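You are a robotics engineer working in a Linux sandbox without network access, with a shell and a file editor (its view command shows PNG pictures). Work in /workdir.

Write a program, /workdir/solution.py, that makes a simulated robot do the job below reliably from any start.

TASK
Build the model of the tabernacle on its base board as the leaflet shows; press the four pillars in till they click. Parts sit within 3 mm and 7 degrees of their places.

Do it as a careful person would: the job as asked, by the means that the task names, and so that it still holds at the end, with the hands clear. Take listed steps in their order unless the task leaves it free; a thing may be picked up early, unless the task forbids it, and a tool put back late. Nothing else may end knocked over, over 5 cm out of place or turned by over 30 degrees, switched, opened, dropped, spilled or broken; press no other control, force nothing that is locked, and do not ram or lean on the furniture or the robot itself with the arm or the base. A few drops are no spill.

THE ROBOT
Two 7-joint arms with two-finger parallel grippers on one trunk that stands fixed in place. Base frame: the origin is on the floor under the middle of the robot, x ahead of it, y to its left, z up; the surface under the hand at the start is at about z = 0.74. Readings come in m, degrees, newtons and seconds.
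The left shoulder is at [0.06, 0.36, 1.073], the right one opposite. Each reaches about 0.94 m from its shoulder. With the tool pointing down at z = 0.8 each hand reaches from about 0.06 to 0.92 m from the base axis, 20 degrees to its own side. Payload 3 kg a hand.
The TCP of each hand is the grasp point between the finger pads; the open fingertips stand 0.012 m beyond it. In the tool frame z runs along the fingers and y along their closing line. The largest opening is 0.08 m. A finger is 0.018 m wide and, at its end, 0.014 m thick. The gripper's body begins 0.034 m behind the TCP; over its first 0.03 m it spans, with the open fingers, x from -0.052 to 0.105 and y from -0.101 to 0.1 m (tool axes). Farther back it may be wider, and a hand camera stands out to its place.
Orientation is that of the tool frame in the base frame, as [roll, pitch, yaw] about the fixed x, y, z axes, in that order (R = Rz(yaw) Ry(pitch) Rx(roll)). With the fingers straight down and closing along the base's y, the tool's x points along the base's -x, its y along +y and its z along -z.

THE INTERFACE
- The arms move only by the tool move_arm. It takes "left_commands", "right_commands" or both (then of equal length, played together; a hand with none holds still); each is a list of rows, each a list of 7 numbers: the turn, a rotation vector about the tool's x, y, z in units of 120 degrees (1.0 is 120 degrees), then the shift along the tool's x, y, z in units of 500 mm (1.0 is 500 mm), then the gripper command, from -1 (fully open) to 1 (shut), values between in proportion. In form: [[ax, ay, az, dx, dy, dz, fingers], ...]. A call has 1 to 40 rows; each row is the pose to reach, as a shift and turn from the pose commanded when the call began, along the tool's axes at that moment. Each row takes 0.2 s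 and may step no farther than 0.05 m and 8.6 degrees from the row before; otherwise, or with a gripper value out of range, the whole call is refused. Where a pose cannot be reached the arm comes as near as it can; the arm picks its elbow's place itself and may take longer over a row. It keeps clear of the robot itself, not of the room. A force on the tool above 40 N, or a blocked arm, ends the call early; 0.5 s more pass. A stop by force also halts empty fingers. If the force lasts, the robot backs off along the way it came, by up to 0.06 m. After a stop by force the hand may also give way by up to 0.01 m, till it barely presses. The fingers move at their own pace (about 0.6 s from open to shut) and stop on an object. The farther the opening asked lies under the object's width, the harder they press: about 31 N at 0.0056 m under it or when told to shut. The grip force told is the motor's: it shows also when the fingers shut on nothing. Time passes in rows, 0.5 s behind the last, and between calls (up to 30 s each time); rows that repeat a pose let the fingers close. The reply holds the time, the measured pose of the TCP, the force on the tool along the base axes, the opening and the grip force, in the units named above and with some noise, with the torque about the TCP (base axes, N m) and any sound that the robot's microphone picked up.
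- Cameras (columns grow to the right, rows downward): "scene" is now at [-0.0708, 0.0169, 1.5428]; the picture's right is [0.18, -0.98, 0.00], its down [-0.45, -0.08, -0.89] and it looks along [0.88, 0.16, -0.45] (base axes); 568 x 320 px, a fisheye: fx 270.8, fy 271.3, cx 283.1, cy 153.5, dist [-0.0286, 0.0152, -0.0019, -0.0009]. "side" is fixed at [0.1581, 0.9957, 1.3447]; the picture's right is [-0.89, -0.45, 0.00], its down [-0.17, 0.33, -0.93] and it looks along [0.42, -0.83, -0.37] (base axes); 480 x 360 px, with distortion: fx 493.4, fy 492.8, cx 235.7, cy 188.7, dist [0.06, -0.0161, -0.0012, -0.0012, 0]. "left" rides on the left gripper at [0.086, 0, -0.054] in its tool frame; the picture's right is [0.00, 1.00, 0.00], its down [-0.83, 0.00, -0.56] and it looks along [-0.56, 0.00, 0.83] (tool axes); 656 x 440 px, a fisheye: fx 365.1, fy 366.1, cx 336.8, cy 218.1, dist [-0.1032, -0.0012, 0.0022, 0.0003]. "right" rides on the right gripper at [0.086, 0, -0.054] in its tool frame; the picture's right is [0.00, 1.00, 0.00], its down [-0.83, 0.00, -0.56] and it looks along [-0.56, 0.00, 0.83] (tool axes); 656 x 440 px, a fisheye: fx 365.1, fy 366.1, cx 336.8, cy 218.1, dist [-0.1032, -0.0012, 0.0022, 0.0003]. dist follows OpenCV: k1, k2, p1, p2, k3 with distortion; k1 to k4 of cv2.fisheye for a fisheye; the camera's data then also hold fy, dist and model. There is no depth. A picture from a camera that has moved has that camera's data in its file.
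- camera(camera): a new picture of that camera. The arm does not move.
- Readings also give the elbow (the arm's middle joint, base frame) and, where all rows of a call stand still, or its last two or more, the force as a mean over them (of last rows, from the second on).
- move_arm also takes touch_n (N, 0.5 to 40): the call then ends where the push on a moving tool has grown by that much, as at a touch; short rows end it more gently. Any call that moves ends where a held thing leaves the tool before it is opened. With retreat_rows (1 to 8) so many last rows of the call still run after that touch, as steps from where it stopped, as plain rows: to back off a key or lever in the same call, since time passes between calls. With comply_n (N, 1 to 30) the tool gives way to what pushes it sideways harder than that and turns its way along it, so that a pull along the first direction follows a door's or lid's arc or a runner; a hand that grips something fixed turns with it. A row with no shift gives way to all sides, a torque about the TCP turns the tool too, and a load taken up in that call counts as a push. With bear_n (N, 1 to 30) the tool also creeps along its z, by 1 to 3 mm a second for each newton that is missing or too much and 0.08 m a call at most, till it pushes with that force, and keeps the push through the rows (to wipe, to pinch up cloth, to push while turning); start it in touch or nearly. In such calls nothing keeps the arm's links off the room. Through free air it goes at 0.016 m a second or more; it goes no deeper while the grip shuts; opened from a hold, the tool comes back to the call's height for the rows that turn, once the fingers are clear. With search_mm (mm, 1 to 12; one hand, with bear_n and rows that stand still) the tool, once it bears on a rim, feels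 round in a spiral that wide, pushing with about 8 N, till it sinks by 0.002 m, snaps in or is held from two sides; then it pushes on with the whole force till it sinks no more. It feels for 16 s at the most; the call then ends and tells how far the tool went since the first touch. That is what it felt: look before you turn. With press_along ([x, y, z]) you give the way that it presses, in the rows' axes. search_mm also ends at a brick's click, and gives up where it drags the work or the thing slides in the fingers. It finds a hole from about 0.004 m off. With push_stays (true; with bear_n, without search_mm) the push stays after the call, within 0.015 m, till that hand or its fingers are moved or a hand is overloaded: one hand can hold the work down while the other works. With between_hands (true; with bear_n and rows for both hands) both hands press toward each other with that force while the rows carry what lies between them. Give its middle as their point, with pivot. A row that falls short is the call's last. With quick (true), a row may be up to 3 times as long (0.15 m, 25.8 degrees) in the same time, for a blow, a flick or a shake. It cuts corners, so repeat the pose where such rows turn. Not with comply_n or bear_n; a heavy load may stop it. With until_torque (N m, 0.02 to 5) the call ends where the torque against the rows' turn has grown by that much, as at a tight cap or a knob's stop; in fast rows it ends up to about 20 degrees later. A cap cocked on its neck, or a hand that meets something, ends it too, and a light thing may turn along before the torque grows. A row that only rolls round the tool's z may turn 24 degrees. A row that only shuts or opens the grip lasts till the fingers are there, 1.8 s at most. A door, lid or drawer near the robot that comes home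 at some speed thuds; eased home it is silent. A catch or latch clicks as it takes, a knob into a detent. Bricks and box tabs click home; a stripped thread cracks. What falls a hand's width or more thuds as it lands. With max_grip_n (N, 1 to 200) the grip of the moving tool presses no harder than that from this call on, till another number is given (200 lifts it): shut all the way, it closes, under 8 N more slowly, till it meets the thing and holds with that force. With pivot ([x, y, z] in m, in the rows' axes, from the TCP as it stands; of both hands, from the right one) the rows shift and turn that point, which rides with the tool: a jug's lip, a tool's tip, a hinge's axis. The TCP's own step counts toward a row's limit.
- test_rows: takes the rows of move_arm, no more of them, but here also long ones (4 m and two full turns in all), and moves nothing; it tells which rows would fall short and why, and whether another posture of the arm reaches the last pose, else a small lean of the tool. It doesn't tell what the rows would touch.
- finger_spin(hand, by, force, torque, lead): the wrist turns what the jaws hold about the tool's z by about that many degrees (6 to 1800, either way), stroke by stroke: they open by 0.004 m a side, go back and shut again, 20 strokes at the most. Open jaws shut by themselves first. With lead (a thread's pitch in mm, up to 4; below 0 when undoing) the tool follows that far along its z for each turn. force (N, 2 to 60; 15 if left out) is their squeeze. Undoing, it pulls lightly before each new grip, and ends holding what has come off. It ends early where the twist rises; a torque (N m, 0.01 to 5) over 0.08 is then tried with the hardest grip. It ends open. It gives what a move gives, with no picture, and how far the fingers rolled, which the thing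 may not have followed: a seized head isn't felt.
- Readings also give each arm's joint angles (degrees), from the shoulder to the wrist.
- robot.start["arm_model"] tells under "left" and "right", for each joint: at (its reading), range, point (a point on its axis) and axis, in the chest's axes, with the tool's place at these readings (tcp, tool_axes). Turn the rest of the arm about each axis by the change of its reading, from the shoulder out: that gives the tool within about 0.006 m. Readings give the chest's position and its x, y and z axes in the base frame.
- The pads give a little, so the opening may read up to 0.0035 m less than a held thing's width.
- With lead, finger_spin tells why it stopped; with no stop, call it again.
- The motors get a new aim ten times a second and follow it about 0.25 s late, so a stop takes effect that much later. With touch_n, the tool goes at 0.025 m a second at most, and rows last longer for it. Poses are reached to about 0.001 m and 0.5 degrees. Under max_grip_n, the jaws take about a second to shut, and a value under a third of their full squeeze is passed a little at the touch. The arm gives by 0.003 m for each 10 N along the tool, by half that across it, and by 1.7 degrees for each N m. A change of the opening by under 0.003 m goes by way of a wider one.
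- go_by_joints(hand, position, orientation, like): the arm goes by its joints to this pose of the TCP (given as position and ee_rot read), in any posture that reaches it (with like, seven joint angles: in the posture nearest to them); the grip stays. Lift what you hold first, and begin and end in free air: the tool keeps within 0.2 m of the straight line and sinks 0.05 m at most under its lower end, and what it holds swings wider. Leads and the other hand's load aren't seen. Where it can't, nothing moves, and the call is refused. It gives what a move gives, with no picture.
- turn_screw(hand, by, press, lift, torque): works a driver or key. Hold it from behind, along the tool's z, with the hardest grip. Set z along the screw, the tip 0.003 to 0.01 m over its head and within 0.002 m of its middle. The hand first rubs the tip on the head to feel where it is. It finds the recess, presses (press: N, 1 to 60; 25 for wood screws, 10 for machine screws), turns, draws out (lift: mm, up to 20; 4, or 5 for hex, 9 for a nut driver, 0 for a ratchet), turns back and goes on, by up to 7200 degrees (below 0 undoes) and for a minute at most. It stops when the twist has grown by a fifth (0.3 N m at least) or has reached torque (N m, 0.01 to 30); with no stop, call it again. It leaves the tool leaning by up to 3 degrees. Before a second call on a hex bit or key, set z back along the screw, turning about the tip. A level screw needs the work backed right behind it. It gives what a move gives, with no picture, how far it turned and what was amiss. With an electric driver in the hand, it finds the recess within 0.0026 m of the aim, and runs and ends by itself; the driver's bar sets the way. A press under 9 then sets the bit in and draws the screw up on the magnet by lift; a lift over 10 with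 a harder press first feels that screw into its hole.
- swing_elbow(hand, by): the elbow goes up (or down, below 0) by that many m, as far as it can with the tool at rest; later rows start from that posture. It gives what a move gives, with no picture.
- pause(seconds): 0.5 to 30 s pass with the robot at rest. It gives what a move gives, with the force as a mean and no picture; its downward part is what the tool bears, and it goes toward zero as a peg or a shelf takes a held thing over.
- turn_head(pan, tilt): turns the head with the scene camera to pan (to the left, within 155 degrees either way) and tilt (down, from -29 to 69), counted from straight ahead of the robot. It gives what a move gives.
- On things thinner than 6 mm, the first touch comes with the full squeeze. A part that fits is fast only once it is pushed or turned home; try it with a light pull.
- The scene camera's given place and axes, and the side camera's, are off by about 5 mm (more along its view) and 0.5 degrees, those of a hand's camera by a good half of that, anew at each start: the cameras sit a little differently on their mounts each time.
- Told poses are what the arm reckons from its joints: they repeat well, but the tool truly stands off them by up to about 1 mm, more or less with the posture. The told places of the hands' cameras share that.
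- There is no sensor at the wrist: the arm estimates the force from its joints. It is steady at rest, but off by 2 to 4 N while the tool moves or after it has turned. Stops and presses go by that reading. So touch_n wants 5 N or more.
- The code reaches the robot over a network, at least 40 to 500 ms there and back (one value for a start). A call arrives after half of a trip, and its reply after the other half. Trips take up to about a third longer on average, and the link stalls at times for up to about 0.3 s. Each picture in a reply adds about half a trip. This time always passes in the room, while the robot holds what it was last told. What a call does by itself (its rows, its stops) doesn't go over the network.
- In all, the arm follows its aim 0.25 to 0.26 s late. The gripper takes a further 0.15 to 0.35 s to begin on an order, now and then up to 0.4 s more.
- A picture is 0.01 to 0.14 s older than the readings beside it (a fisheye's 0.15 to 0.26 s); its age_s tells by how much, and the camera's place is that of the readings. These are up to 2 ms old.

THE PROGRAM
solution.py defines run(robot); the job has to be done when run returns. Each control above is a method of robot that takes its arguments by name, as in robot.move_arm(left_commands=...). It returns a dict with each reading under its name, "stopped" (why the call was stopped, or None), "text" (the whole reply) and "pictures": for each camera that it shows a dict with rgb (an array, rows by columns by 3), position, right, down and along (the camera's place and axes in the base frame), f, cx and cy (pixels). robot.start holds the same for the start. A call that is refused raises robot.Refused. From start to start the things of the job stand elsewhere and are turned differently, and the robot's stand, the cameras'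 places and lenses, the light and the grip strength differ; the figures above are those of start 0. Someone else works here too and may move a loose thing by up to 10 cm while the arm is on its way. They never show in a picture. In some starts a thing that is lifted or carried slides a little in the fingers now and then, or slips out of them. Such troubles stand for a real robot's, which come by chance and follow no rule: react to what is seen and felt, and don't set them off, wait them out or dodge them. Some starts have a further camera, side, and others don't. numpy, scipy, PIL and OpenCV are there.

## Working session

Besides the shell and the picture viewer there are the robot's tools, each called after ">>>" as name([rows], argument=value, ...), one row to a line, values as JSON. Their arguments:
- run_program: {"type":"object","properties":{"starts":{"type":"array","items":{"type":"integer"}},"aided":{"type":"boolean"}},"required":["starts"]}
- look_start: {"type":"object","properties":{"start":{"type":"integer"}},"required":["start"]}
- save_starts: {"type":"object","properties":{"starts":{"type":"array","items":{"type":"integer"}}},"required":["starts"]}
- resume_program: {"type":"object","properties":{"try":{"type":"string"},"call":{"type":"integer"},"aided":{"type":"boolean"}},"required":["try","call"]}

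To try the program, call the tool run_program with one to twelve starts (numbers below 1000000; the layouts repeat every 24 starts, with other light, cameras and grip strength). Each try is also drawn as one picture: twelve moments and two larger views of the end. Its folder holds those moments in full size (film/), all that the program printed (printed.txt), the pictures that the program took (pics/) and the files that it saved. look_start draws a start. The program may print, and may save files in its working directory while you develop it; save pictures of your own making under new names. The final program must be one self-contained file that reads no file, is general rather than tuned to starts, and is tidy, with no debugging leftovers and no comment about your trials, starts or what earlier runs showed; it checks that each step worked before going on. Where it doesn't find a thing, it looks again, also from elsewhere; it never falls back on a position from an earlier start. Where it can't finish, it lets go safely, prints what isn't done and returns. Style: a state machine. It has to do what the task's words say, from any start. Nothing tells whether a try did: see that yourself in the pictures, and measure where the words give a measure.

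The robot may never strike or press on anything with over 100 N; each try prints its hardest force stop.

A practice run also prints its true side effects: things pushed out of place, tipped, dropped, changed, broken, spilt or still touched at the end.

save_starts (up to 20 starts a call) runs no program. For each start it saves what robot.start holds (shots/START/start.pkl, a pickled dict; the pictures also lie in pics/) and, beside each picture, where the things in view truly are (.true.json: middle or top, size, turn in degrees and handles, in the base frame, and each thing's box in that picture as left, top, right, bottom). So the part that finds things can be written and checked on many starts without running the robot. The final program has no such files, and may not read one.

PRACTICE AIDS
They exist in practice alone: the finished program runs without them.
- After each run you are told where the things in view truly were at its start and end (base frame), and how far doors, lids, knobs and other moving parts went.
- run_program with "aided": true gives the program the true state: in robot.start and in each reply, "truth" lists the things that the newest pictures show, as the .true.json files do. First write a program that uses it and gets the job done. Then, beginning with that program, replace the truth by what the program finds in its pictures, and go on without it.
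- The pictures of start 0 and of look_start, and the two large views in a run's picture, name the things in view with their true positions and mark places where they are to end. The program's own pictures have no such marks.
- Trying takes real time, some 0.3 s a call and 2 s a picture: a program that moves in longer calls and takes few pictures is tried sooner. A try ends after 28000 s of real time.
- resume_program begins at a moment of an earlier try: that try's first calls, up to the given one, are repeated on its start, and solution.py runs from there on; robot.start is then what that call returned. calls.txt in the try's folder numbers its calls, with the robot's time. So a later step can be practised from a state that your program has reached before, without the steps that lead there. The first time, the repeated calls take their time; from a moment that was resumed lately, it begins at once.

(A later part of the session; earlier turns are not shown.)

```bash
cd /workdir && cat src/c_edges.py && cat dev/lib.py && cat dev/models0.py
```

```text
# ---------------------------------------------------------------- pictures and their edges

class View:
    """A picture of a hand camera, with the hand's pose and opening at that time."""

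    def __init__(self, picture, tool, gap, mount):
        self.rgb = np.asarray(picture['rgb'], np.float32)
        self.focal = np.array([picture['f'], picture['fy']])
        self.middle = np.array([picture['cx'], picture['cy']])
        self.angles = np.linspace(0, 1.35, 700)
        self.radii = self.angles * np.polyval(np.r_[picture['dist'][3::-1], 1], self.angles ** 2)
        self.told = shift(*picture['position'])
        self.told[:3, :3] = Rotation.from_matrix(np.c_[picture['right'], picture['down'], picture['along']]).as_matrix()
        self.tool, self.gap = tool, gap
        self.pose = self.told @ mount
        dark = (self.rgb.max(2) < 14).astype(np.uint8)
        rows, columns = np.indices(dark.shape)
        dark &= np.hypot(columns - self.middle[0], rows - self.middle[1]) > 0.45 * dark.shape[1]
        lit = 1 - cv2.morphologyEx(dark, cv2.MORPH_OPEN, np.ones((5, 5), np.uint8))
        self.room = cv2.distanceTransform(np.pad(lit, 1), cv2.DIST_L2, 3)[1:-1, 1:-1]

    def project_own(self, points):
        aside = np.hypot(points[..., 0], points[..., 1]) + 1e-12
        radius = np.interp(np.arctan2(aside, points[..., 2]), self.angles, self.radii, right=9.0)
        return self.middle + self.focal * points[..., :2] * (radius / aside)[..., None]

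    def project(self, points):
        return self.project_own(apply(inverse(self.pose), points))

    def rays(self, pixels):
        flat = (pixels - self.middle) / self.focal
        angle = np.interp(np.linalg.norm(flat, axis=-1), self.radii, self.angles)[..., None]
        return np.concatenate([unit(flat) * np.sin(angle), np.cos(angle)], -1) @ self.pose[:3, :3].T

    def margin(self, pixels):
        """How many pixels each place lies inside the lit picture."""
        return sample(self.room, pixels)

    @property
    def eye(self):
        return self.pose[:3, 3]


def sample(image, pixels):
    """The image's values at pixel places of any array shape; zero outside of it."""
    flat = np.asarray(pixels, np.float32).reshape(-1, 2)
    padded = np.zeros((len(flat) // 512 * 512 + 512, 2), np.float32)
    padded[:len(flat)] = flat
    values = cv2.remap(image, padded.reshape(-1, 512, 2), None, cv2.INTER_LINEAR)
    return values.reshape(len(padded), -1)[:len(flat)].reshape(np.shape(pixels)[:-1] + image.shape[2:])


def tint(rgb):
    """Colour without brightness, on a scale where a colour cast is only an offset."""
    logs = np.log(np.asarray(rgb, np.float32) + 10)
    return logs - logs.mean(-1, keepdims=True)


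TINTS = tint(list(COLOURS.values()))
LIGHTNESS = np.log(np.mean(list(COLOURS.values()), 1))


class Outline:
    """The edge points of a body that a view should show, and where the picture does show them."""

    def __init__(self, view, body, others):
        self.view, shape = view, body.shape
        sight = shape.points - apply(inverse(body.pose), view.eye)
        left, right = np.sum(sight * shape.left, 1) < 0, np.sum(sight * shape.right, 1) < 0
        index = np.flatnonzero(np.where(shape.facet, left != right, left | right))
        points = apply(body.pose, shape.points[index])
        pixels = view.project(points)
        along = view.project(points + shape.tangents[index] @ body.pose[:3, :3].T * MM) - pixels
        keep = (view.margin(pixels) > 5) & (np.linalg.norm(along, axis=1) > 0.25)
        index, points, pixels, along = index[keep], points[keep], pixels[keep], along[keep]
        across = unit(along) @ np.array([[0.0, 1.0], [-1.0, 0.0]])
        probes = view.rays(pixels + np.array([-1.6, -0.3, 0.3, 1.6])[:, None, None] * across).reshape(-1, 3)
        depth, paint, normal, owner = (a.reshape((5, len(index)) + a.shape[1:]) for a in cast(
            view.eye, np.r_[probes, unit(points - view.eye)], [body] + others))
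        seen = (depth[4] > np.linalg.norm(points - view.eye, axis=1) - 0.4 * MM) & (owner[1:3] == 0).any(0)
        seen &= (paint != PAINT['hidden']).all(0) & (paint[0] == paint[1]) & (paint[2] == paint[3])
        crease = (np.sum(normal[1] * normal[2], 1) < 0.6) & (np.sum(normal[0] * normal[3], 1) < 0.6)
        keep = seen & ((paint[1] != paint[2]) | crease)
        self.index, self.across, self.paints = index[keep], across[keep], paint[1:3, keep]
        self.points = shape.points[self.index]
        self.contrast = TINTS[self.paints[1]] - TINTS[self.paints[0]]
        self.coloured = (np.linalg.norm(self.contrast, axis=1) > 0.2) & (self.paints > 0).all(0)
        self.worth = shape.share[self.index] * np.minimum(1, np.linalg.norm(along[keep], axis=1) / 2)
        self.worth *= np.where(self.paints[0] == self.paints[1], 0.25, 1.0)
        self.found, self.weight = pixels[keep], np.zeros(len(self.index))

    def search(self, pose, reach):
        """Looks across each edge, with the body at this pose, for the likeliest step in colour within reach pixels."""
        if not len(self.index):
            return self
        pixels = self.view.project(apply(pose, self.points))
        steps = np.arange(-np.ceil(reach) - 3, np.ceil(reach) + 3.1, 0.5)
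        line = pixels[:, None] + steps[:, None] * self.across[:, None]
        along = (self.across @ np.array([[0.0, 1.0], [-1.0, 0.0]]))[:, None]
        rgb = sum(sample(self.view.rgb, line + k * along) for k in (-1.2, 0, 1.2)) / 3
        before, after = (rgb[:, :-12] + rgb[:, 2:-10]) / 2, (rgb[:, 10:-2] + rgb[:, 12:]) / 2
        slope = (rgb[:, 7:-5] + rgb[:, 8:-4] - rgb[:, 4:-8] - rgb[:, 5:-7]) / 2
        steps, size = steps[6:-6], np.linalg.norm(self.contrast, axis=1)[:, None]
        match = np.einsum('nkc,nc->nk', tint(after) - tint(before), unit(self.contrast)) / (0.6 * size + 1e-6)
        lighter = (LIGHTNESS[self.paints[1]] - LIGHTNESS[self.paints[0]])[:, None] * (self.paints > 0).all(0)[:, None]
        plain = np.where((np.abs(lighter) > 0.2) & (lighter * slope.sum(2) < 0), 0.1, 1.0)
        gate = np.where(self.coloured[:, None], np.clip(match, 0, 1) ** 2, plain)
        steep = np.linalg.norm(slope, axis=2)
        strength = np.minimum(steep / (rgb.mean((1, 2))[:, None] + 25), 0.5) ** 0.5 * gate
        peak = (steep >= np.roll(steep, 1, 1)) & (steep >= np.roll(steep, -1, 1)) & (steep > 5)
        peak[:, [0, -1]] = False
        score = peak * strength * np.exp(-0.5 * (steps / reach) ** 2) * (self.view.margin(line[:, 6:-6]) > 4)
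        rows, best = np.arange(len(score)), np.clip(score.argmax(1), 1, len(steps) - 2)
        a, b, c = (steep[rows, best + k] for k in (-1, 0, 1))
        offset = steps[best] + 0.5 * np.clip((a - c) / (2 * (a - 2 * b + c) - 1e-6), -0.5, 0.5)
        self.found = pixels + offset[:, None] * self.across
        self.weight = self.worth * np.clip((strength[rows, best] * peak[rows, best] - 0.1) / 0.35, 0, 1)
        return self

    def misses(self, in_camera):
        """How many pixels each found edge lies from the model's, with the body at this pose in the camera's frame."""
        return np.sum((self.view.project_own(apply(in_camera, self.points)) - self.found) * self.across, 1)


def settle(misses, weights, x, spread, scale, rounds=3):
    """Robust least squares: minimises the weighted misses, with a prior of the given spread around zero."""
    x, spread = np.array(x, float), np.asarray(spread, float)
    steps = np.minimum(spread, 1.0) * 1e-3
    for _ in range(rounds):
        now = misses(x)
        slopes = np.array([(misses(x + step) - now) / step.sum() for step in np.diag(steps)]).T * spread
        robust = weights / (1 + (now / scale) ** 2) ** 2
        normal = slopes.T @ (slopes * robust[:, None]) + np.eye(len(x))
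        x -= spread * np.linalg.solve(normal, slopes.T @ (robust * now) + x / spread)
    return x, spread * np.sqrt(np.diag(np.linalg.inv(normal)))
import glob,pickle,os,time
_root=os.path.dirname(os.path.dirname(os.path.abspath(__file__)))
for _f in sorted(glob.glob(_root+'/src/*.py')): exec(compile(open(_f).read(),_f,'exec'))
np.set_printoptions(precision=3, suppress=True, linewidth=200)
def pose_of(p,R):
    T=np.eye(4); T[:3,:3]=R; T[:3,3]=p; return T
def view_of(s,mount=np.eye(4)): return View(s['pic'],pose_of(s['p'],s['R']),s.get('gap',0.08),mount)
def draw(view,outs,poses,sc=2.5,crop=None,gain=1.2):
    im=np.clip(view.rgb*gain,0,255).astype(np.uint8)[...,::-1]
    x0,y0=0,0
    if crop is not None:
        x0,y0,x1,y1=crop; im=cv2.copyMakeBorder(im,300,300,300,300,0)[y0+300:y1+300,x0+300:x1+300]
    im=cv2.resize(im,None,fx=sc,fy=sc,interpolation=cv2.INTER_CUBIC)
    for o,P in zip(outs,poses):
        if not len(o.index): continue
        px=view.project(apply(P,o.points)); m=o.misses(inverse(view.pose)@P)
        for p,w,mm in zip(px,o.weight,m):
            c=(0,255,0) if (w>0 and abs(mm)<1) else (0,0,255)
            cv2.circle(im,tuple(int(round(v*16)) for v in (p-[x0,y0]+0.5)*sc-0.5),16,c,-1,cv2.LINE_AA,4)
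    return im
def tile(ims,cols):
    h=max(i.shape[0] for i in ims); w=max(i.shape[1] for i in ims); rows=-(-len(ims)//cols)
    M=np.zeros((rows*h,cols*w,3),np.uint8)
    for k,i in enumerate(ims): M[(k//cols)*h:(k//cols)*h+i.shape[0],(k%cols)*w:(k%cols)*w+i.shape[1]]=i
    return M
def repoint(solids,origin):
    # sample points of a re-dimensioned shape
    E=[[(a,b) for a,b,*_ in s.edges()] for s in solids]
    A=np.array([E[int(i)][int(n)][0] for i,n,_ in origin]); B=np.array([E[int(i)][int(n)][1] for i,n,_ in origin])
    return A+(B-A)*origin[:,2:3]
def m_board(d):
    H=d['H']; T=d['T']
    s=block(0,0,364,150,0,H,'wood')
    s+=patch(d['ark'],0,d['arkw'],d['arkl'],H,'recess')+patch(d['inc'],0,d['incw'],d['incw'],H,'recess')
    s+=patch(d['tab'],d['tabv'],d['tabl'],d['tabw'],H,'recess')+patch(d['lam'],d['lamv'],d['laml'],d['lamw'],H,'recess')
    s+=spot(d['lav'],0,d['lavr'],H,'recess')+patch(d['alt'],0,d['altw'],d['altw'],H,'recess')
    for v in (-1,1):
        for u,l,il in ((d['su'],d['sl'],d['sil']),(d['lu'],d['ll'],d['lil'])):
            s+=block(u,v*d['v'],l,d['w'],H,T,'silver')+patch(u,v*d['v'],il,d['iw'],T+d['iz'],'hole')
        for u in (d['p1'],d['p2']):
            s+=block(u,v*d['pv'],d['pw'],d['pw'],H,d['PT'],'silver')+spot(u,v*d['pv'],d['pr'],d['PT'],'hole')
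    s+=block(d['eu'],0,d['w'],d['el'],H,T,'silver')+patch(d['eu'],0,d['iw'],d['eil'],T+d['iz'],'hole')
    return s
D_board=dict(H=18,T=30,PT=30,ark=-126,arkw=19.6,arkl=31,inc=-52,incw=15.5,tab=4,tabv=20,tabl=30,tabw=16.6,lam=4,lamv=-19.5,laml=22.5,lamw=15,lav=97,lavr=10,alt=149.3,altw=42,
  su=-125.5,sl=55,sil=48,lu=-11.7,ll=107.5,lil=100,v=46,w=13,iw=6,iz=0,p1=-82,p2=58,pv=46,pw=18,pr=5.5,eu=-163,el=75,eil=68)
def fingers(view):
    out=[]
    for sg in (-1,1):
        g=view.gap*500
        s=block(0,sg*(g+7),22,20,-12,14,'hidden')+block(0,sg*(g+14),26,32,-40,-8,'hidden')
        out+=s
    out+=block(0,0,50,210,-100,-32,'hidden')
    return Body('hand',Shape(out,0.05),view.tool)
TABLE=Body('table',Shape(block(800,-180,600,900,700,740,'table'),1.0),np.eye(4))
def frame(x,y,L,W,l,w,l2,w2,z0,z1,paint):
    # four walls between the outer L x W and an inner l x w (at z0) .. l2 x w2 (at z1)
    o0,o1,i0,i1=rectangle(x,y,L,W,z0),rectangle(x,y,L,W,z1),rectangle(x,y,l,w,z0),rectangle(x,y,l2,w2,z1)
    return [Solid([o0[k-1],o0[k],i0[k],i0[k-1]],[o1[k-1],o1[k],i1[k],i1[k-1]],paint) for k in range(4)]
def m_board(d):
    H=d['H']; T=d['T']; C=d['C']
    s=block(0,0,364,150,0,H,'wood')
    s+=patch(d['ark'],0,d['arkw'],d['arkl'],H,'recess')+patch(d['inc'],0,d['incw'],d['incw'],H,'recess')
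    s+=patch(d['tab'],d['tabv'],d['tabl'],d['tabw'],H,'recess')+patch(d['lam'],d['lamv'],d['laml'],d['lamw'],H,'recess')
    s+=spot(d['lav'],0,d['lavr'],H,'recess')+patch(d['alt'],0,d['altw'],d['altw'],H,'recess')
    def slot(u,v,L,W,l,w): return block(u,v,L,W,H,C,'hidden')+patch(u,v,l,w,C,'hole')+frame(u,v,L,W,l,w,l+3,w+3,C,T,'silver')
    for v in (-1,1):
        for u,l,il in ((d['su'],d['sl'],d['sil']),(d['lu'],d['ll'],d['lil'])):
            s+=slot(u,v*d['v'],l,d['w'],il,d['iw'])
        for u in (d['p1'],d['p2']):
            s+=block(u,v*d['pv'],d['pw'],d['pw'],H,d['PT']-0.02,'recess')+patch(u,v*d['pv'],d['pw'],d['pw'],d['PT'],'silver')
    s+=slot(d['eu'],0,d['w'],d['el'],d['iw'],d['eil'])
    return s
D_board={'H': 19, 'T': 29.5,'C':28, 'PT': 29.5, 'ark': -126.05, 'arkw': 19.49, 'arkl': 31.42, 'inc': -51.93, 'incw': 15.28, 'tab': 4.51, 'tabv': 19.7, 'tabl': 30.22, 'tabw': 17.45, 'lam': 4.05, 'lamv': -20.14, 'laml': 23.3, 'lamw': 15.32, 'lav': 97.36, 'lavr': 10.21, 'alt': 149.73, 'altw': 42.37, 'su': -126.02, 'sl': 56.14, 'sil': 48.85, 'lu': -11.81, 'll': 108.37, 'lil': 100.88, 'v': 46.02, 'w': 12.4, 'iw': 5.53, 'p1': -81.9, 'p2': 58.19, 'pv': 46.05, 'pw': 17.67, 'eu': -164.09, 'el': 75.3, 'eil': 68.6}
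def horns(o,r,z0,z1,p): return [s for a in (-o,o) for b in (-o,o) for s in lathe(a,b,[(r,z0),(0.5,z1)],p,10)]
def m_ark(d):
    s=block(0,0,d['w'],d['l'],0,d['f'],'gold')+frame(0,0,d['w'],d['l'],d['iw'],d['il'],d['iw'],d['il'],d['f'],d['h'],'gold')
    for a in (-1,1): s+=rod((a*d['pu'],-d['pl'],d['pz']),(a*d['pu'],d['pl'],d['pz']),d['pr'],'gold')
    return s
D_ark=dict(w=18,l=30,f=11,h=25,iw=13,il=24,pu=10.5,pl=27,pz=9,pr=1.3)
def m_lid(d):
    s=block(0,0,d['iw'],d['il'],0,d['z0'],'gold')+block(0,0,d['w'],d['l'],d['z0'],d['z1'],'gold')
    for b in (-1,1):
        s+=lathe(0,b*d['cv'],[(d['cr'],d['z1']),(d['cr2'],d['cz']),(1.8,d['cz']+1.5),(1,d['hz'])],'gold',12)
        for a in (-1,1):
            s+=[Solid(rectangle(a*d['wu'],b*d['wv0'],d['wt'],d['ww'],d['z1']),[(x,y,d['wz']+(d['wv1']-b*y)*0.25) for x,y,z in rectangle(a*d['wu'],b*d['wv1'],d['wt'],d['ww'],0)],'gold')]
    return s
D_lid=dict(iw=11,il=22,z0=5,z1=9,w=18,l=30,cv=10.5,cr=3.5,cr2=3,cz=19,hz=24.5,wu=4.7,wv0=9,wv1=4.5,wt=2,ww=6.5,wz=25)
def m_incense(d): return block(0,0,d['w'],d['w'],0,d['z0'],'gold')+block(0,0,d['t'],d['t'],d['z0'],d['z1'],'gold')+horns(d['o'],d['r'],d['z1'],d['h'],'gold')
D_incense=dict(w=14,t=16,z0=27,z1=30,o=6,r=1.7,h=35)
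def m_table(d):
    s=block(0,0,d['l'],d['w'],0,d['z0'],'gold')+block(0,0,d['L'],d['W'],d['z1'],d['z2'],'gold')
    for a in (-1,1):
        s+=lathe(a*d['bu'],0,[(d['br'],d['z2']),(d['br'],d['h'])],'bread')
        for b in (-1,1): s+=block(a*d['lu'],b*d['lv'],d['lw'],d['lw'],d['z0'],d['z1'],'gold')
    return s
D_table=dict(l=28,w=16,z0=6,z1=17,z2=23,L=30,W=18,bu=6.8,br=5.3,h=31,lu=11.5,lv=5.5,lw=4)
def m_lamp(d):
    s=block(0,0,d['l'],d['w'],0,d['z0'],'gold')+lathe(0,0,[(3.5,d['z0']),(d['r']+.2,d['z0']+5),(d['r']+.2,d['cz'])],'gold',12)
    for k in range(-3,4): s+=lathe(k*d['p'],0,[(d['r'],d['cz']),(d['cr'],d['cz']+1.5),(d['cr'],d['h'])],'gold',12)
    for k in (1,2,3):
        R=k*d['p']; pts=[(R,0,d['cz'])]+[(R*np.cos(a),0,d['az']-R*np.sin(a)) for a in np.linspace(0,np.pi,2*k+3)]+[(-R,0,d['cz'])]
        for a,b in zip(pts,pts[1:]): s+=rod(a,b,d['r'],'gold')
    return s
D_lamp=dict(l=22,w=14,z0=14,r=1.4,cz=45,p=5.8,cr=2,h=49,az=39)
def m_foot(d): return lathe(0,0,[(d['r'],0),(d['r'],d['z0']),(d['r1'],d['z1']),(d['r2'],d['z2']),(d['pr'],d['z2']),(d['pr'],d['h']-1.2),(d['pr']-1,d['h'])],'bronze')
D_foot=dict(r=9,z0=14,r1=6.5,z1=18,r2=7.3,z2=20,pr=3,h=26)
def m_basin(d): return lathe(0,0,[(d['r0'],0),(d['r1'],d['z1']),(d['r'],d['z2']),(d['r'],d['h'])],'bronze',32)+spot(0,0,d['wr'],d['h'],'water')
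D_basin=dict(r0=8,r1=13,z1=4,r=16,z2=9,h=17.5,wr=14.3)
def m_altar(d): return block(0,0,d['w'],d['w'],0,d['f'],'bronze')+frame(0,0,d['w'],d['w'],d['i'],d['i'],d['i2'],d['i2'],d['f'],d['z'],'bronze')+horns(d['o'],d['r'],d['z'],d['h'],'bronze')
D_altar=dict(w=40,f=21,z=29,i=30,i2=30,o=17.8,r=1.8,h=34)
def m_grate(d): return block(0,0,d['w'],d['w'],0,d['z0'],'coal')+lathe(0,0,[(d['r0'],d['z0']),(d['r'],d['z1']),(0.6,d['h'])],'flame')
D_grate=dict(w=28,z0=5,r0=8,r=8,z1=20,h=28)
def pillar(d,x,y,z): return lathe(x,y,[(d['r'],z),(d['r'],z+d['z0']),(d['cr'],z+d['z1']),(d['pr'],z+d['z1']),(d['pr'],z+d['h']-4),(0.9,z+d['h'])],'gold')
def m_holder(d):
    s=block(0,0,d['w'],d['l'],0,d['H'],'grey')
    for a in (-1,1):
        for b in (-1,1): s+=pillar(d,a*d['o'],b*d['o2'],0)+spot(a*d['o'],b*d['o2'],d['hr'],d['H'],'hole')
    return s
D_holder=dict(w=75,l=75,H=20,o=22,o2=22,r=6,z0=80,cr=7,z1=86,pr=2.5,h=98,hr=7)
def m_rack(d):
    s=[]
    xs=[-d['L']/2]+[v for k in range(-3,4) for v in (k*d['p']-(d['g'] if k<2 else d['g2'])/2,k*d['p']+(d['g'] if k<2 else d['g2'])/2)]+[d['L2']/2]
    s+=block((d['L2']-d['L'])/4,0,(d['L']+d['L2'])/2,d['W'],0,d['f'],'grey')
    for a,b in zip(xs[::2],xs[1::2]): s+=block((a+b)/2,0,b-a,d['W'],d['f'],d['H'],'grey')
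    for k,l,t in zip(range(-3,2),(56,108,76,56,108),(d['t1'],d['t2'],d['t3'],d['t1'],d['t2'])):
        s+=block(k*d['p'],0,d['t'],l+d['dl'],d['tz'],d['h'],'gold')+block(k*d['p'],0,d['t'],t,d['f'],d['tz'],'gold')
    for k,c in ((2,'purple'),(3,'red')):
        s+=block(k*d['p'],0,d['ct'],d['cw'],d['f'],d['bz'],c)+block(k*d['p'],0,d['bw'],d['bl'],d['bz'],d['bh'],c)
        for b in (-1,1): s+=spot(k*d['p'],b*d['hv'],d['hr'],d['bh'],'hole')
    return s
D_rack=dict(L=245,L2=245,W=90,f=4.5,H=14,p=35,g=5.5,g2=4,t=4,dl=0,tz=15,h=80.5,t1=48,t2=100,t3=68,ct=2.5,cw=72,bw=14,bl=112,bz=69,bh=76,hv=46,hr=3.3)
```

```bash
cd /workdir && cat dev/base.py && cat dev/fitboard.py && cat dev/e8.py
```

```text
import numpy as np, cv2, pickle, time
from scipy.spatial.transform import Rotation as Rot
np.set_printoptions(precision=4, suppress=True, linewidth=200)
def rpy(R): return [float(x) for x in Rot.from_matrix(R).as_euler('xyz',degrees=True)]
def R_of(e): return Rot.from_euler('xyz',e,degrees=True).as_matrix()
def Rz(a): return Rot.from_euler('z',a,degrees=True).as_matrix()
def Ry(a): return Rot.from_euler('y',a,degrees=True).as_matrix()
def Rx(a): return Rot.from_euler('x',a,degrees=True).as_matrix()
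DOWN=np.diag([-1.,1,-1])
CAM=np.array([0.086,0,-0.054])
def skew(a): return np.array([[0,-a[2],a[1]],[a[2],0,-a[0]],[-a[1],a[0],0]])
class Kin:
    def __init__(s,start,side):
        m=start['arm_model'][side]; c=np.array(start['chest position'])
        s.at=np.radians(m['at']); s.lim=np.radians(m['range']); s.pt=np.array(m['point'])+c; s.ax=np.array(m['axis']); s.ax/=np.linalg.norm(s.ax,axis=1)[:,None]
        s.tcp=np.array(m['tcp'])+c; s.R=np.array(m['tool_axes']).T; s.K=[skew(a) for a in s.ax]
    def fk(s,q):
        q=np.atleast_2d(q); n=len(q)
        R=np.tile(np.eye(3),(n,1,1)); t=np.zeros((n,3)); P=[];A=[]
        for i in range(7):
            P.append(R@s.pt[i]+t); A.append(R@s.ax[i])
            d=(q[:,i]-s.at[i])[:,None,None]
            R=R@(np.eye(3)+np.sin(d)*s.K[i]+(1-np.cos(d))*(s.K[i]@s.K[i])); t=P[-1]-R@s.pt[i]
        return R@s.tcp+t,R@s.R,np.stack(P,1),np.stack(A,1)
    def ik(s,p,R,q,it=40):
        q=np.array(q,float)
        for _ in range(it):
            tp,tR,P,A=s.fk(q)
            e=np.c_[p-tp,0.3*Rot.from_matrix(R@tR.transpose(0,2,1)).as_rotvec()]
            J=np.concatenate([np.cross(A,tp[:,None]-P),0.3*A],2).transpose(0,2,1)
            dq=(J.transpose(0,2,1)@np.linalg.solve(J@J.transpose(0,2,1)+2e-4*np.eye(6),e[...,None]))[...,0]
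            dq/=np.maximum(1,np.abs(dq).max(1)/0.4)[:,None]
            q=np.clip(q+dq,s.lim[:,0]+0.05,s.lim[:,1]-0.05)
        return q,np.linalg.norm(e,axis=1)
class Arm:
    def __init__(s,robot,side):
        s.r=robot; s.side=side; s.g=-1.; s.take(robot.start); s.sync(); s.kin=Kin(robot.start,side)
    def take(s,rep):
        s.rep=rep; s.p=np.array(rep[s.side+'_position']); s.R=R_of(rep[s.side+'_ee_rot'])
        s.F=np.array(rep[s.side+'_ft_force']); s.gap=rep[s.side+'_finger_gap']; s.q=np.radians(rep[s.side+'_joint angles'])
    def sync(s): s.cp=s.p.copy(); s.cR=s.R.copy()
    def move(s,p,R=None,g=None,step=0.04,astep=8,hold=0,**kw):
        p=np.array(p,float); R=s.cR if R is None else R
        if g is not None: s.g=g
        while True:
            d=s.cR.T@(p-s.cp); rv=Rot.from_matrix(s.cR.T@R).as_rotvec(degrees=True)
            n=max(1,int(np.ceil(max(np.linalg.norm(d)/step,np.linalg.norm(rv)/astep))))
            m=min(n,40-hold)
            rows=[list(rv*(k/n)/120)+list(d*(k/n)/0.5)+[s.g] for k in range(1,m+1)]
            rows+= [rows[-1]]*hold
            rep=s.r.move_arm(**{s.side+'_commands':[[float(x) for x in r] for r in rows]},**kw)
            s.take(rep)
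            if rep['stopped']:
                print('stopped',rep['stopped']); s.sync(); return rep
            s.cp=s.cp+s.cR@d*(m/n); s.cR=s.cR@Rot.from_rotvec(rv*m/n,degrees=True).as_matrix()
            if m==n: return rep
    def posture(s,p,R):
        seeds=np.radians([[a,35,-a*0.8+b,110,0,40,c] for a in (-10,15,40,60) for b in (0,20) for c in (-160,-90,0,80)])
        q,e=s.kin.ik(np.array(p),R,seeds)
        P=s.kin.fk(q)[2]
        cost=1e3*(e>5e-4)+0.3*np.abs(q[:,4])+0.2*np.abs(q[:,2])+0.1*np.abs(q-s.q).sum(1)+20*np.maximum(0,-0.39-P[:,3,1])
        i=np.argmin(cost); return q[i] if cost[i]<1e3 else None
    def go(s,p,R):
        q=s.posture(p,R)
        if q is None: print('no ik',p); return None
        t0=s.rep['t']; q0=s.q
        try: rep=s.r.go_by_joints(hand=s.side,position=[float(x) for x in p],orientation=rpy(R),like=[float(x) for x in np.degrees(q)])
        except s.r.Refused as e: print('refused',e); return None
        s.take(rep); s.cp=np.array(p,float); s.cR=R
        s.info='dt %.1f dqmax %.0f qerr %.1f perr %s'%(rep['t']-t0,np.degrees(np.abs(q-q0).max()),np.degrees(np.abs(q-s.q).max()),(s.p-p)*1e3)
        if rep['stopped']: print('stopped',rep['stopped']); s.sync()
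        return rep
    def look(s,campos,pitch=0,yaw=0):
        R=Rz(yaw)@Ry(-pitch)@DOWN
        return s.go(np.array(campos)-R@CAM,R)
def aim(arm,pt,dist,elev,yaw):
    d=Rz(yaw)@np.array([np.cos(np.radians(elev)),0,-np.sin(np.radians(elev))])
    return arm.look(np.array(pt)-dist*d,pitch=56-elev,yaw=yaw)
SHOTS=[]
def snap(robot,arm,tag,cam=None):
    arm.take(robot.pause(seconds=0.5))
    rep=robot.camera(camera=cam or arm.side)
    p=rep['pictures'][cam or arm.side]
    SHOTS.append(dict(tag=tag,pic=p,p=arm.p.copy(),R=arm.R.copy(),side=arm.side,truth=rep.get('truth'),q=arm.rep[arm.side+'_joint angles'],gap=arm.gap))
    return p
def dump(name='shots.pkl'): pickle.dump(SHOTS,open(name,'wb'))
import sys; sys.path.insert(0,'dev')
from lib import *
exec(open('dev/models0.py').read())
S=[s for s in pickle.load(open('runs/007_start15/shots.pkl','rb')) if s['tag'][0]=='board']
V=[view_of(s) for s in S]; side=[int(s['side']=='left') for s in S]
D=dict(D_board); keys=[k for k in D if k!='iz']; nk=len(keys)
B0=upright(0.76,-0.167,0.74,-90)
n=len(V)
x=np.zeros(4+12+6*n+nk)
def unpack(x):
    B=B0@upright(*x[:4]); M=[nudge(x[4:10]),nudge(x[10:16])]
    return B,[V[i].told@M[side[i]]@nudge(x[16+6*i:22+6*i]) for i in range(n)]
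for it,(reach,free) in enumerate([(14,0),(10,0),(6,1),(4,1),(3,1),(2,1),(2,1)]):
    t=time.time()
    D={**D_board,**{k:D_board[k]+x[16+6*n+j] for j,k in enumerate(keys)}}
    sh=Shape(m_board(D),2.5*MM); B,C=unpack(x)
    dP=np.array([(repoint(m_board({**D,k:D[k]+0.1}),sh.origin)-sh.points)/0.1 for k in keys]); d0=x[16+6*n:].copy()
    O=[]
    for v,c in zip(V,C):
        v.pose=c; O.append(Outline(v,Body('b',sh,B),[TABLE,fingers(v)]).search(B,reach))
    def mis(x):
        B,C=unpack(x); P=sh.points+np.tensordot(x[16+6*n:]-d0,dP,1); r=[]
        for o,c in zip(O,C):
            o.points=P[o.index]; r.append(o.misses(inverse(c)@B))
        return np.concatenate(r)
    w=np.concatenate([o.weight for o in O])
    sp=np.r_[.01,.01,.003,2,[.003]*3,[.5]*3,[.003]*3,[.5]*3,np.tile([.0005]*3+[.1]*3,n),[2 if free else 1e-3]*nk]
    x,sd=settle(mis,w*0.5,x,sp,max(0.7,reach/3))
    r=mis(x); print(it,len(r),'inl %.2f'%np.mean((np.abs(r)<1)&(w>0)),'med %.2f'%np.median(np.abs(r[w>0])),x[:4]*[1e3,1e3,1e3,1],x[4:10]*[1e3,1e3,1e3,1,1,1],x[10:16]*[1e3,1e3,1e3,1,1,1],'%.1fs'%(time.time()-t))
print({k:round(float(D_board[k]+x[16+6*n+j]),2) for j,k in enumerate(keys)})
print(x[16:16+6*n].reshape(n,6)*[1e3,1e3,1e3,1,1,1])
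B,C=unpack(x)
for v,c in zip(V,C): v.pose=c
cv2.imwrite('v/a.png',tile([draw(V[i],[O[i]],[B],2.4,(0,50,656,350)) for i in (0,8)],1))
pickle.dump(dict(right=nudge(x[4:10]),left=nudge(x[10:16]),B=B),open('dev/cal15.pkl','wb'))
def run(robot):
    R=Arm(robot,'right'); L=Arm(robot,'left')
    T={t['name']:t for t in robot.start['truth']}
    b=np.array(T['model base board']['centre']); b[2]=0.76
    def see(A,tag,c,el,yaw,roll=0):
        Rm=Rz(yaw)@Ry(el-56)@Rx(roll)@DOWN
        if A.go(np.array(c)-Rm@CAM,Rm) is not None: snap(robot,A,tag)
    def near(A,pt,el,yaw,roll=0,d=0.18):
        Rm=Rz(yaw)@Ry(el-56)@Rx(roll)@DOWN
        see(A,'cal',pt-d*Rm@np.array([-0.56,0,0.83]),el,yaw,roll)
    L.go([0.42,0.45,1.05],DOWN)
    see(R,'survey',(0.50,-0.15,1.04),65,0); see(R,'survey',(0.50,-0.38,1.04),65,0)
    see(R,'survey',(0.80,-0.38,1.04),90,180); see(R,'survey',(0.68,-0.15,1.04),90,180)
    p=b+[-0.01,-0.02,0]
    near(R,p,85,150,0,0.2); near(R,p,56,80); near(R,p,35,0,0,0.2); near(R,p,56,0,25); near(R,p,56,0,-25); near(R,p,75,0); near(R,p,56,-80)
    R.go([0.42,-0.35,1.05],DOWN)
    see(L,'survey',(0.50,0.08,1.04),65,0); see(L,'survey',(0.66,0.15,1.04),90,180); see(L,'survey',(0.82,0.17,1.04),90,180)
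    p=b+[-0.02,0.1,0]
    near(L,p,85,150,0,0.2); near(L,p,56,-80); near(L,p,35,0,0,0.2); near(L,p,56,0,25); near(L,p,56,0,-25); near(L,p,70,-20); near(L,p,50,60)
    dump()
```

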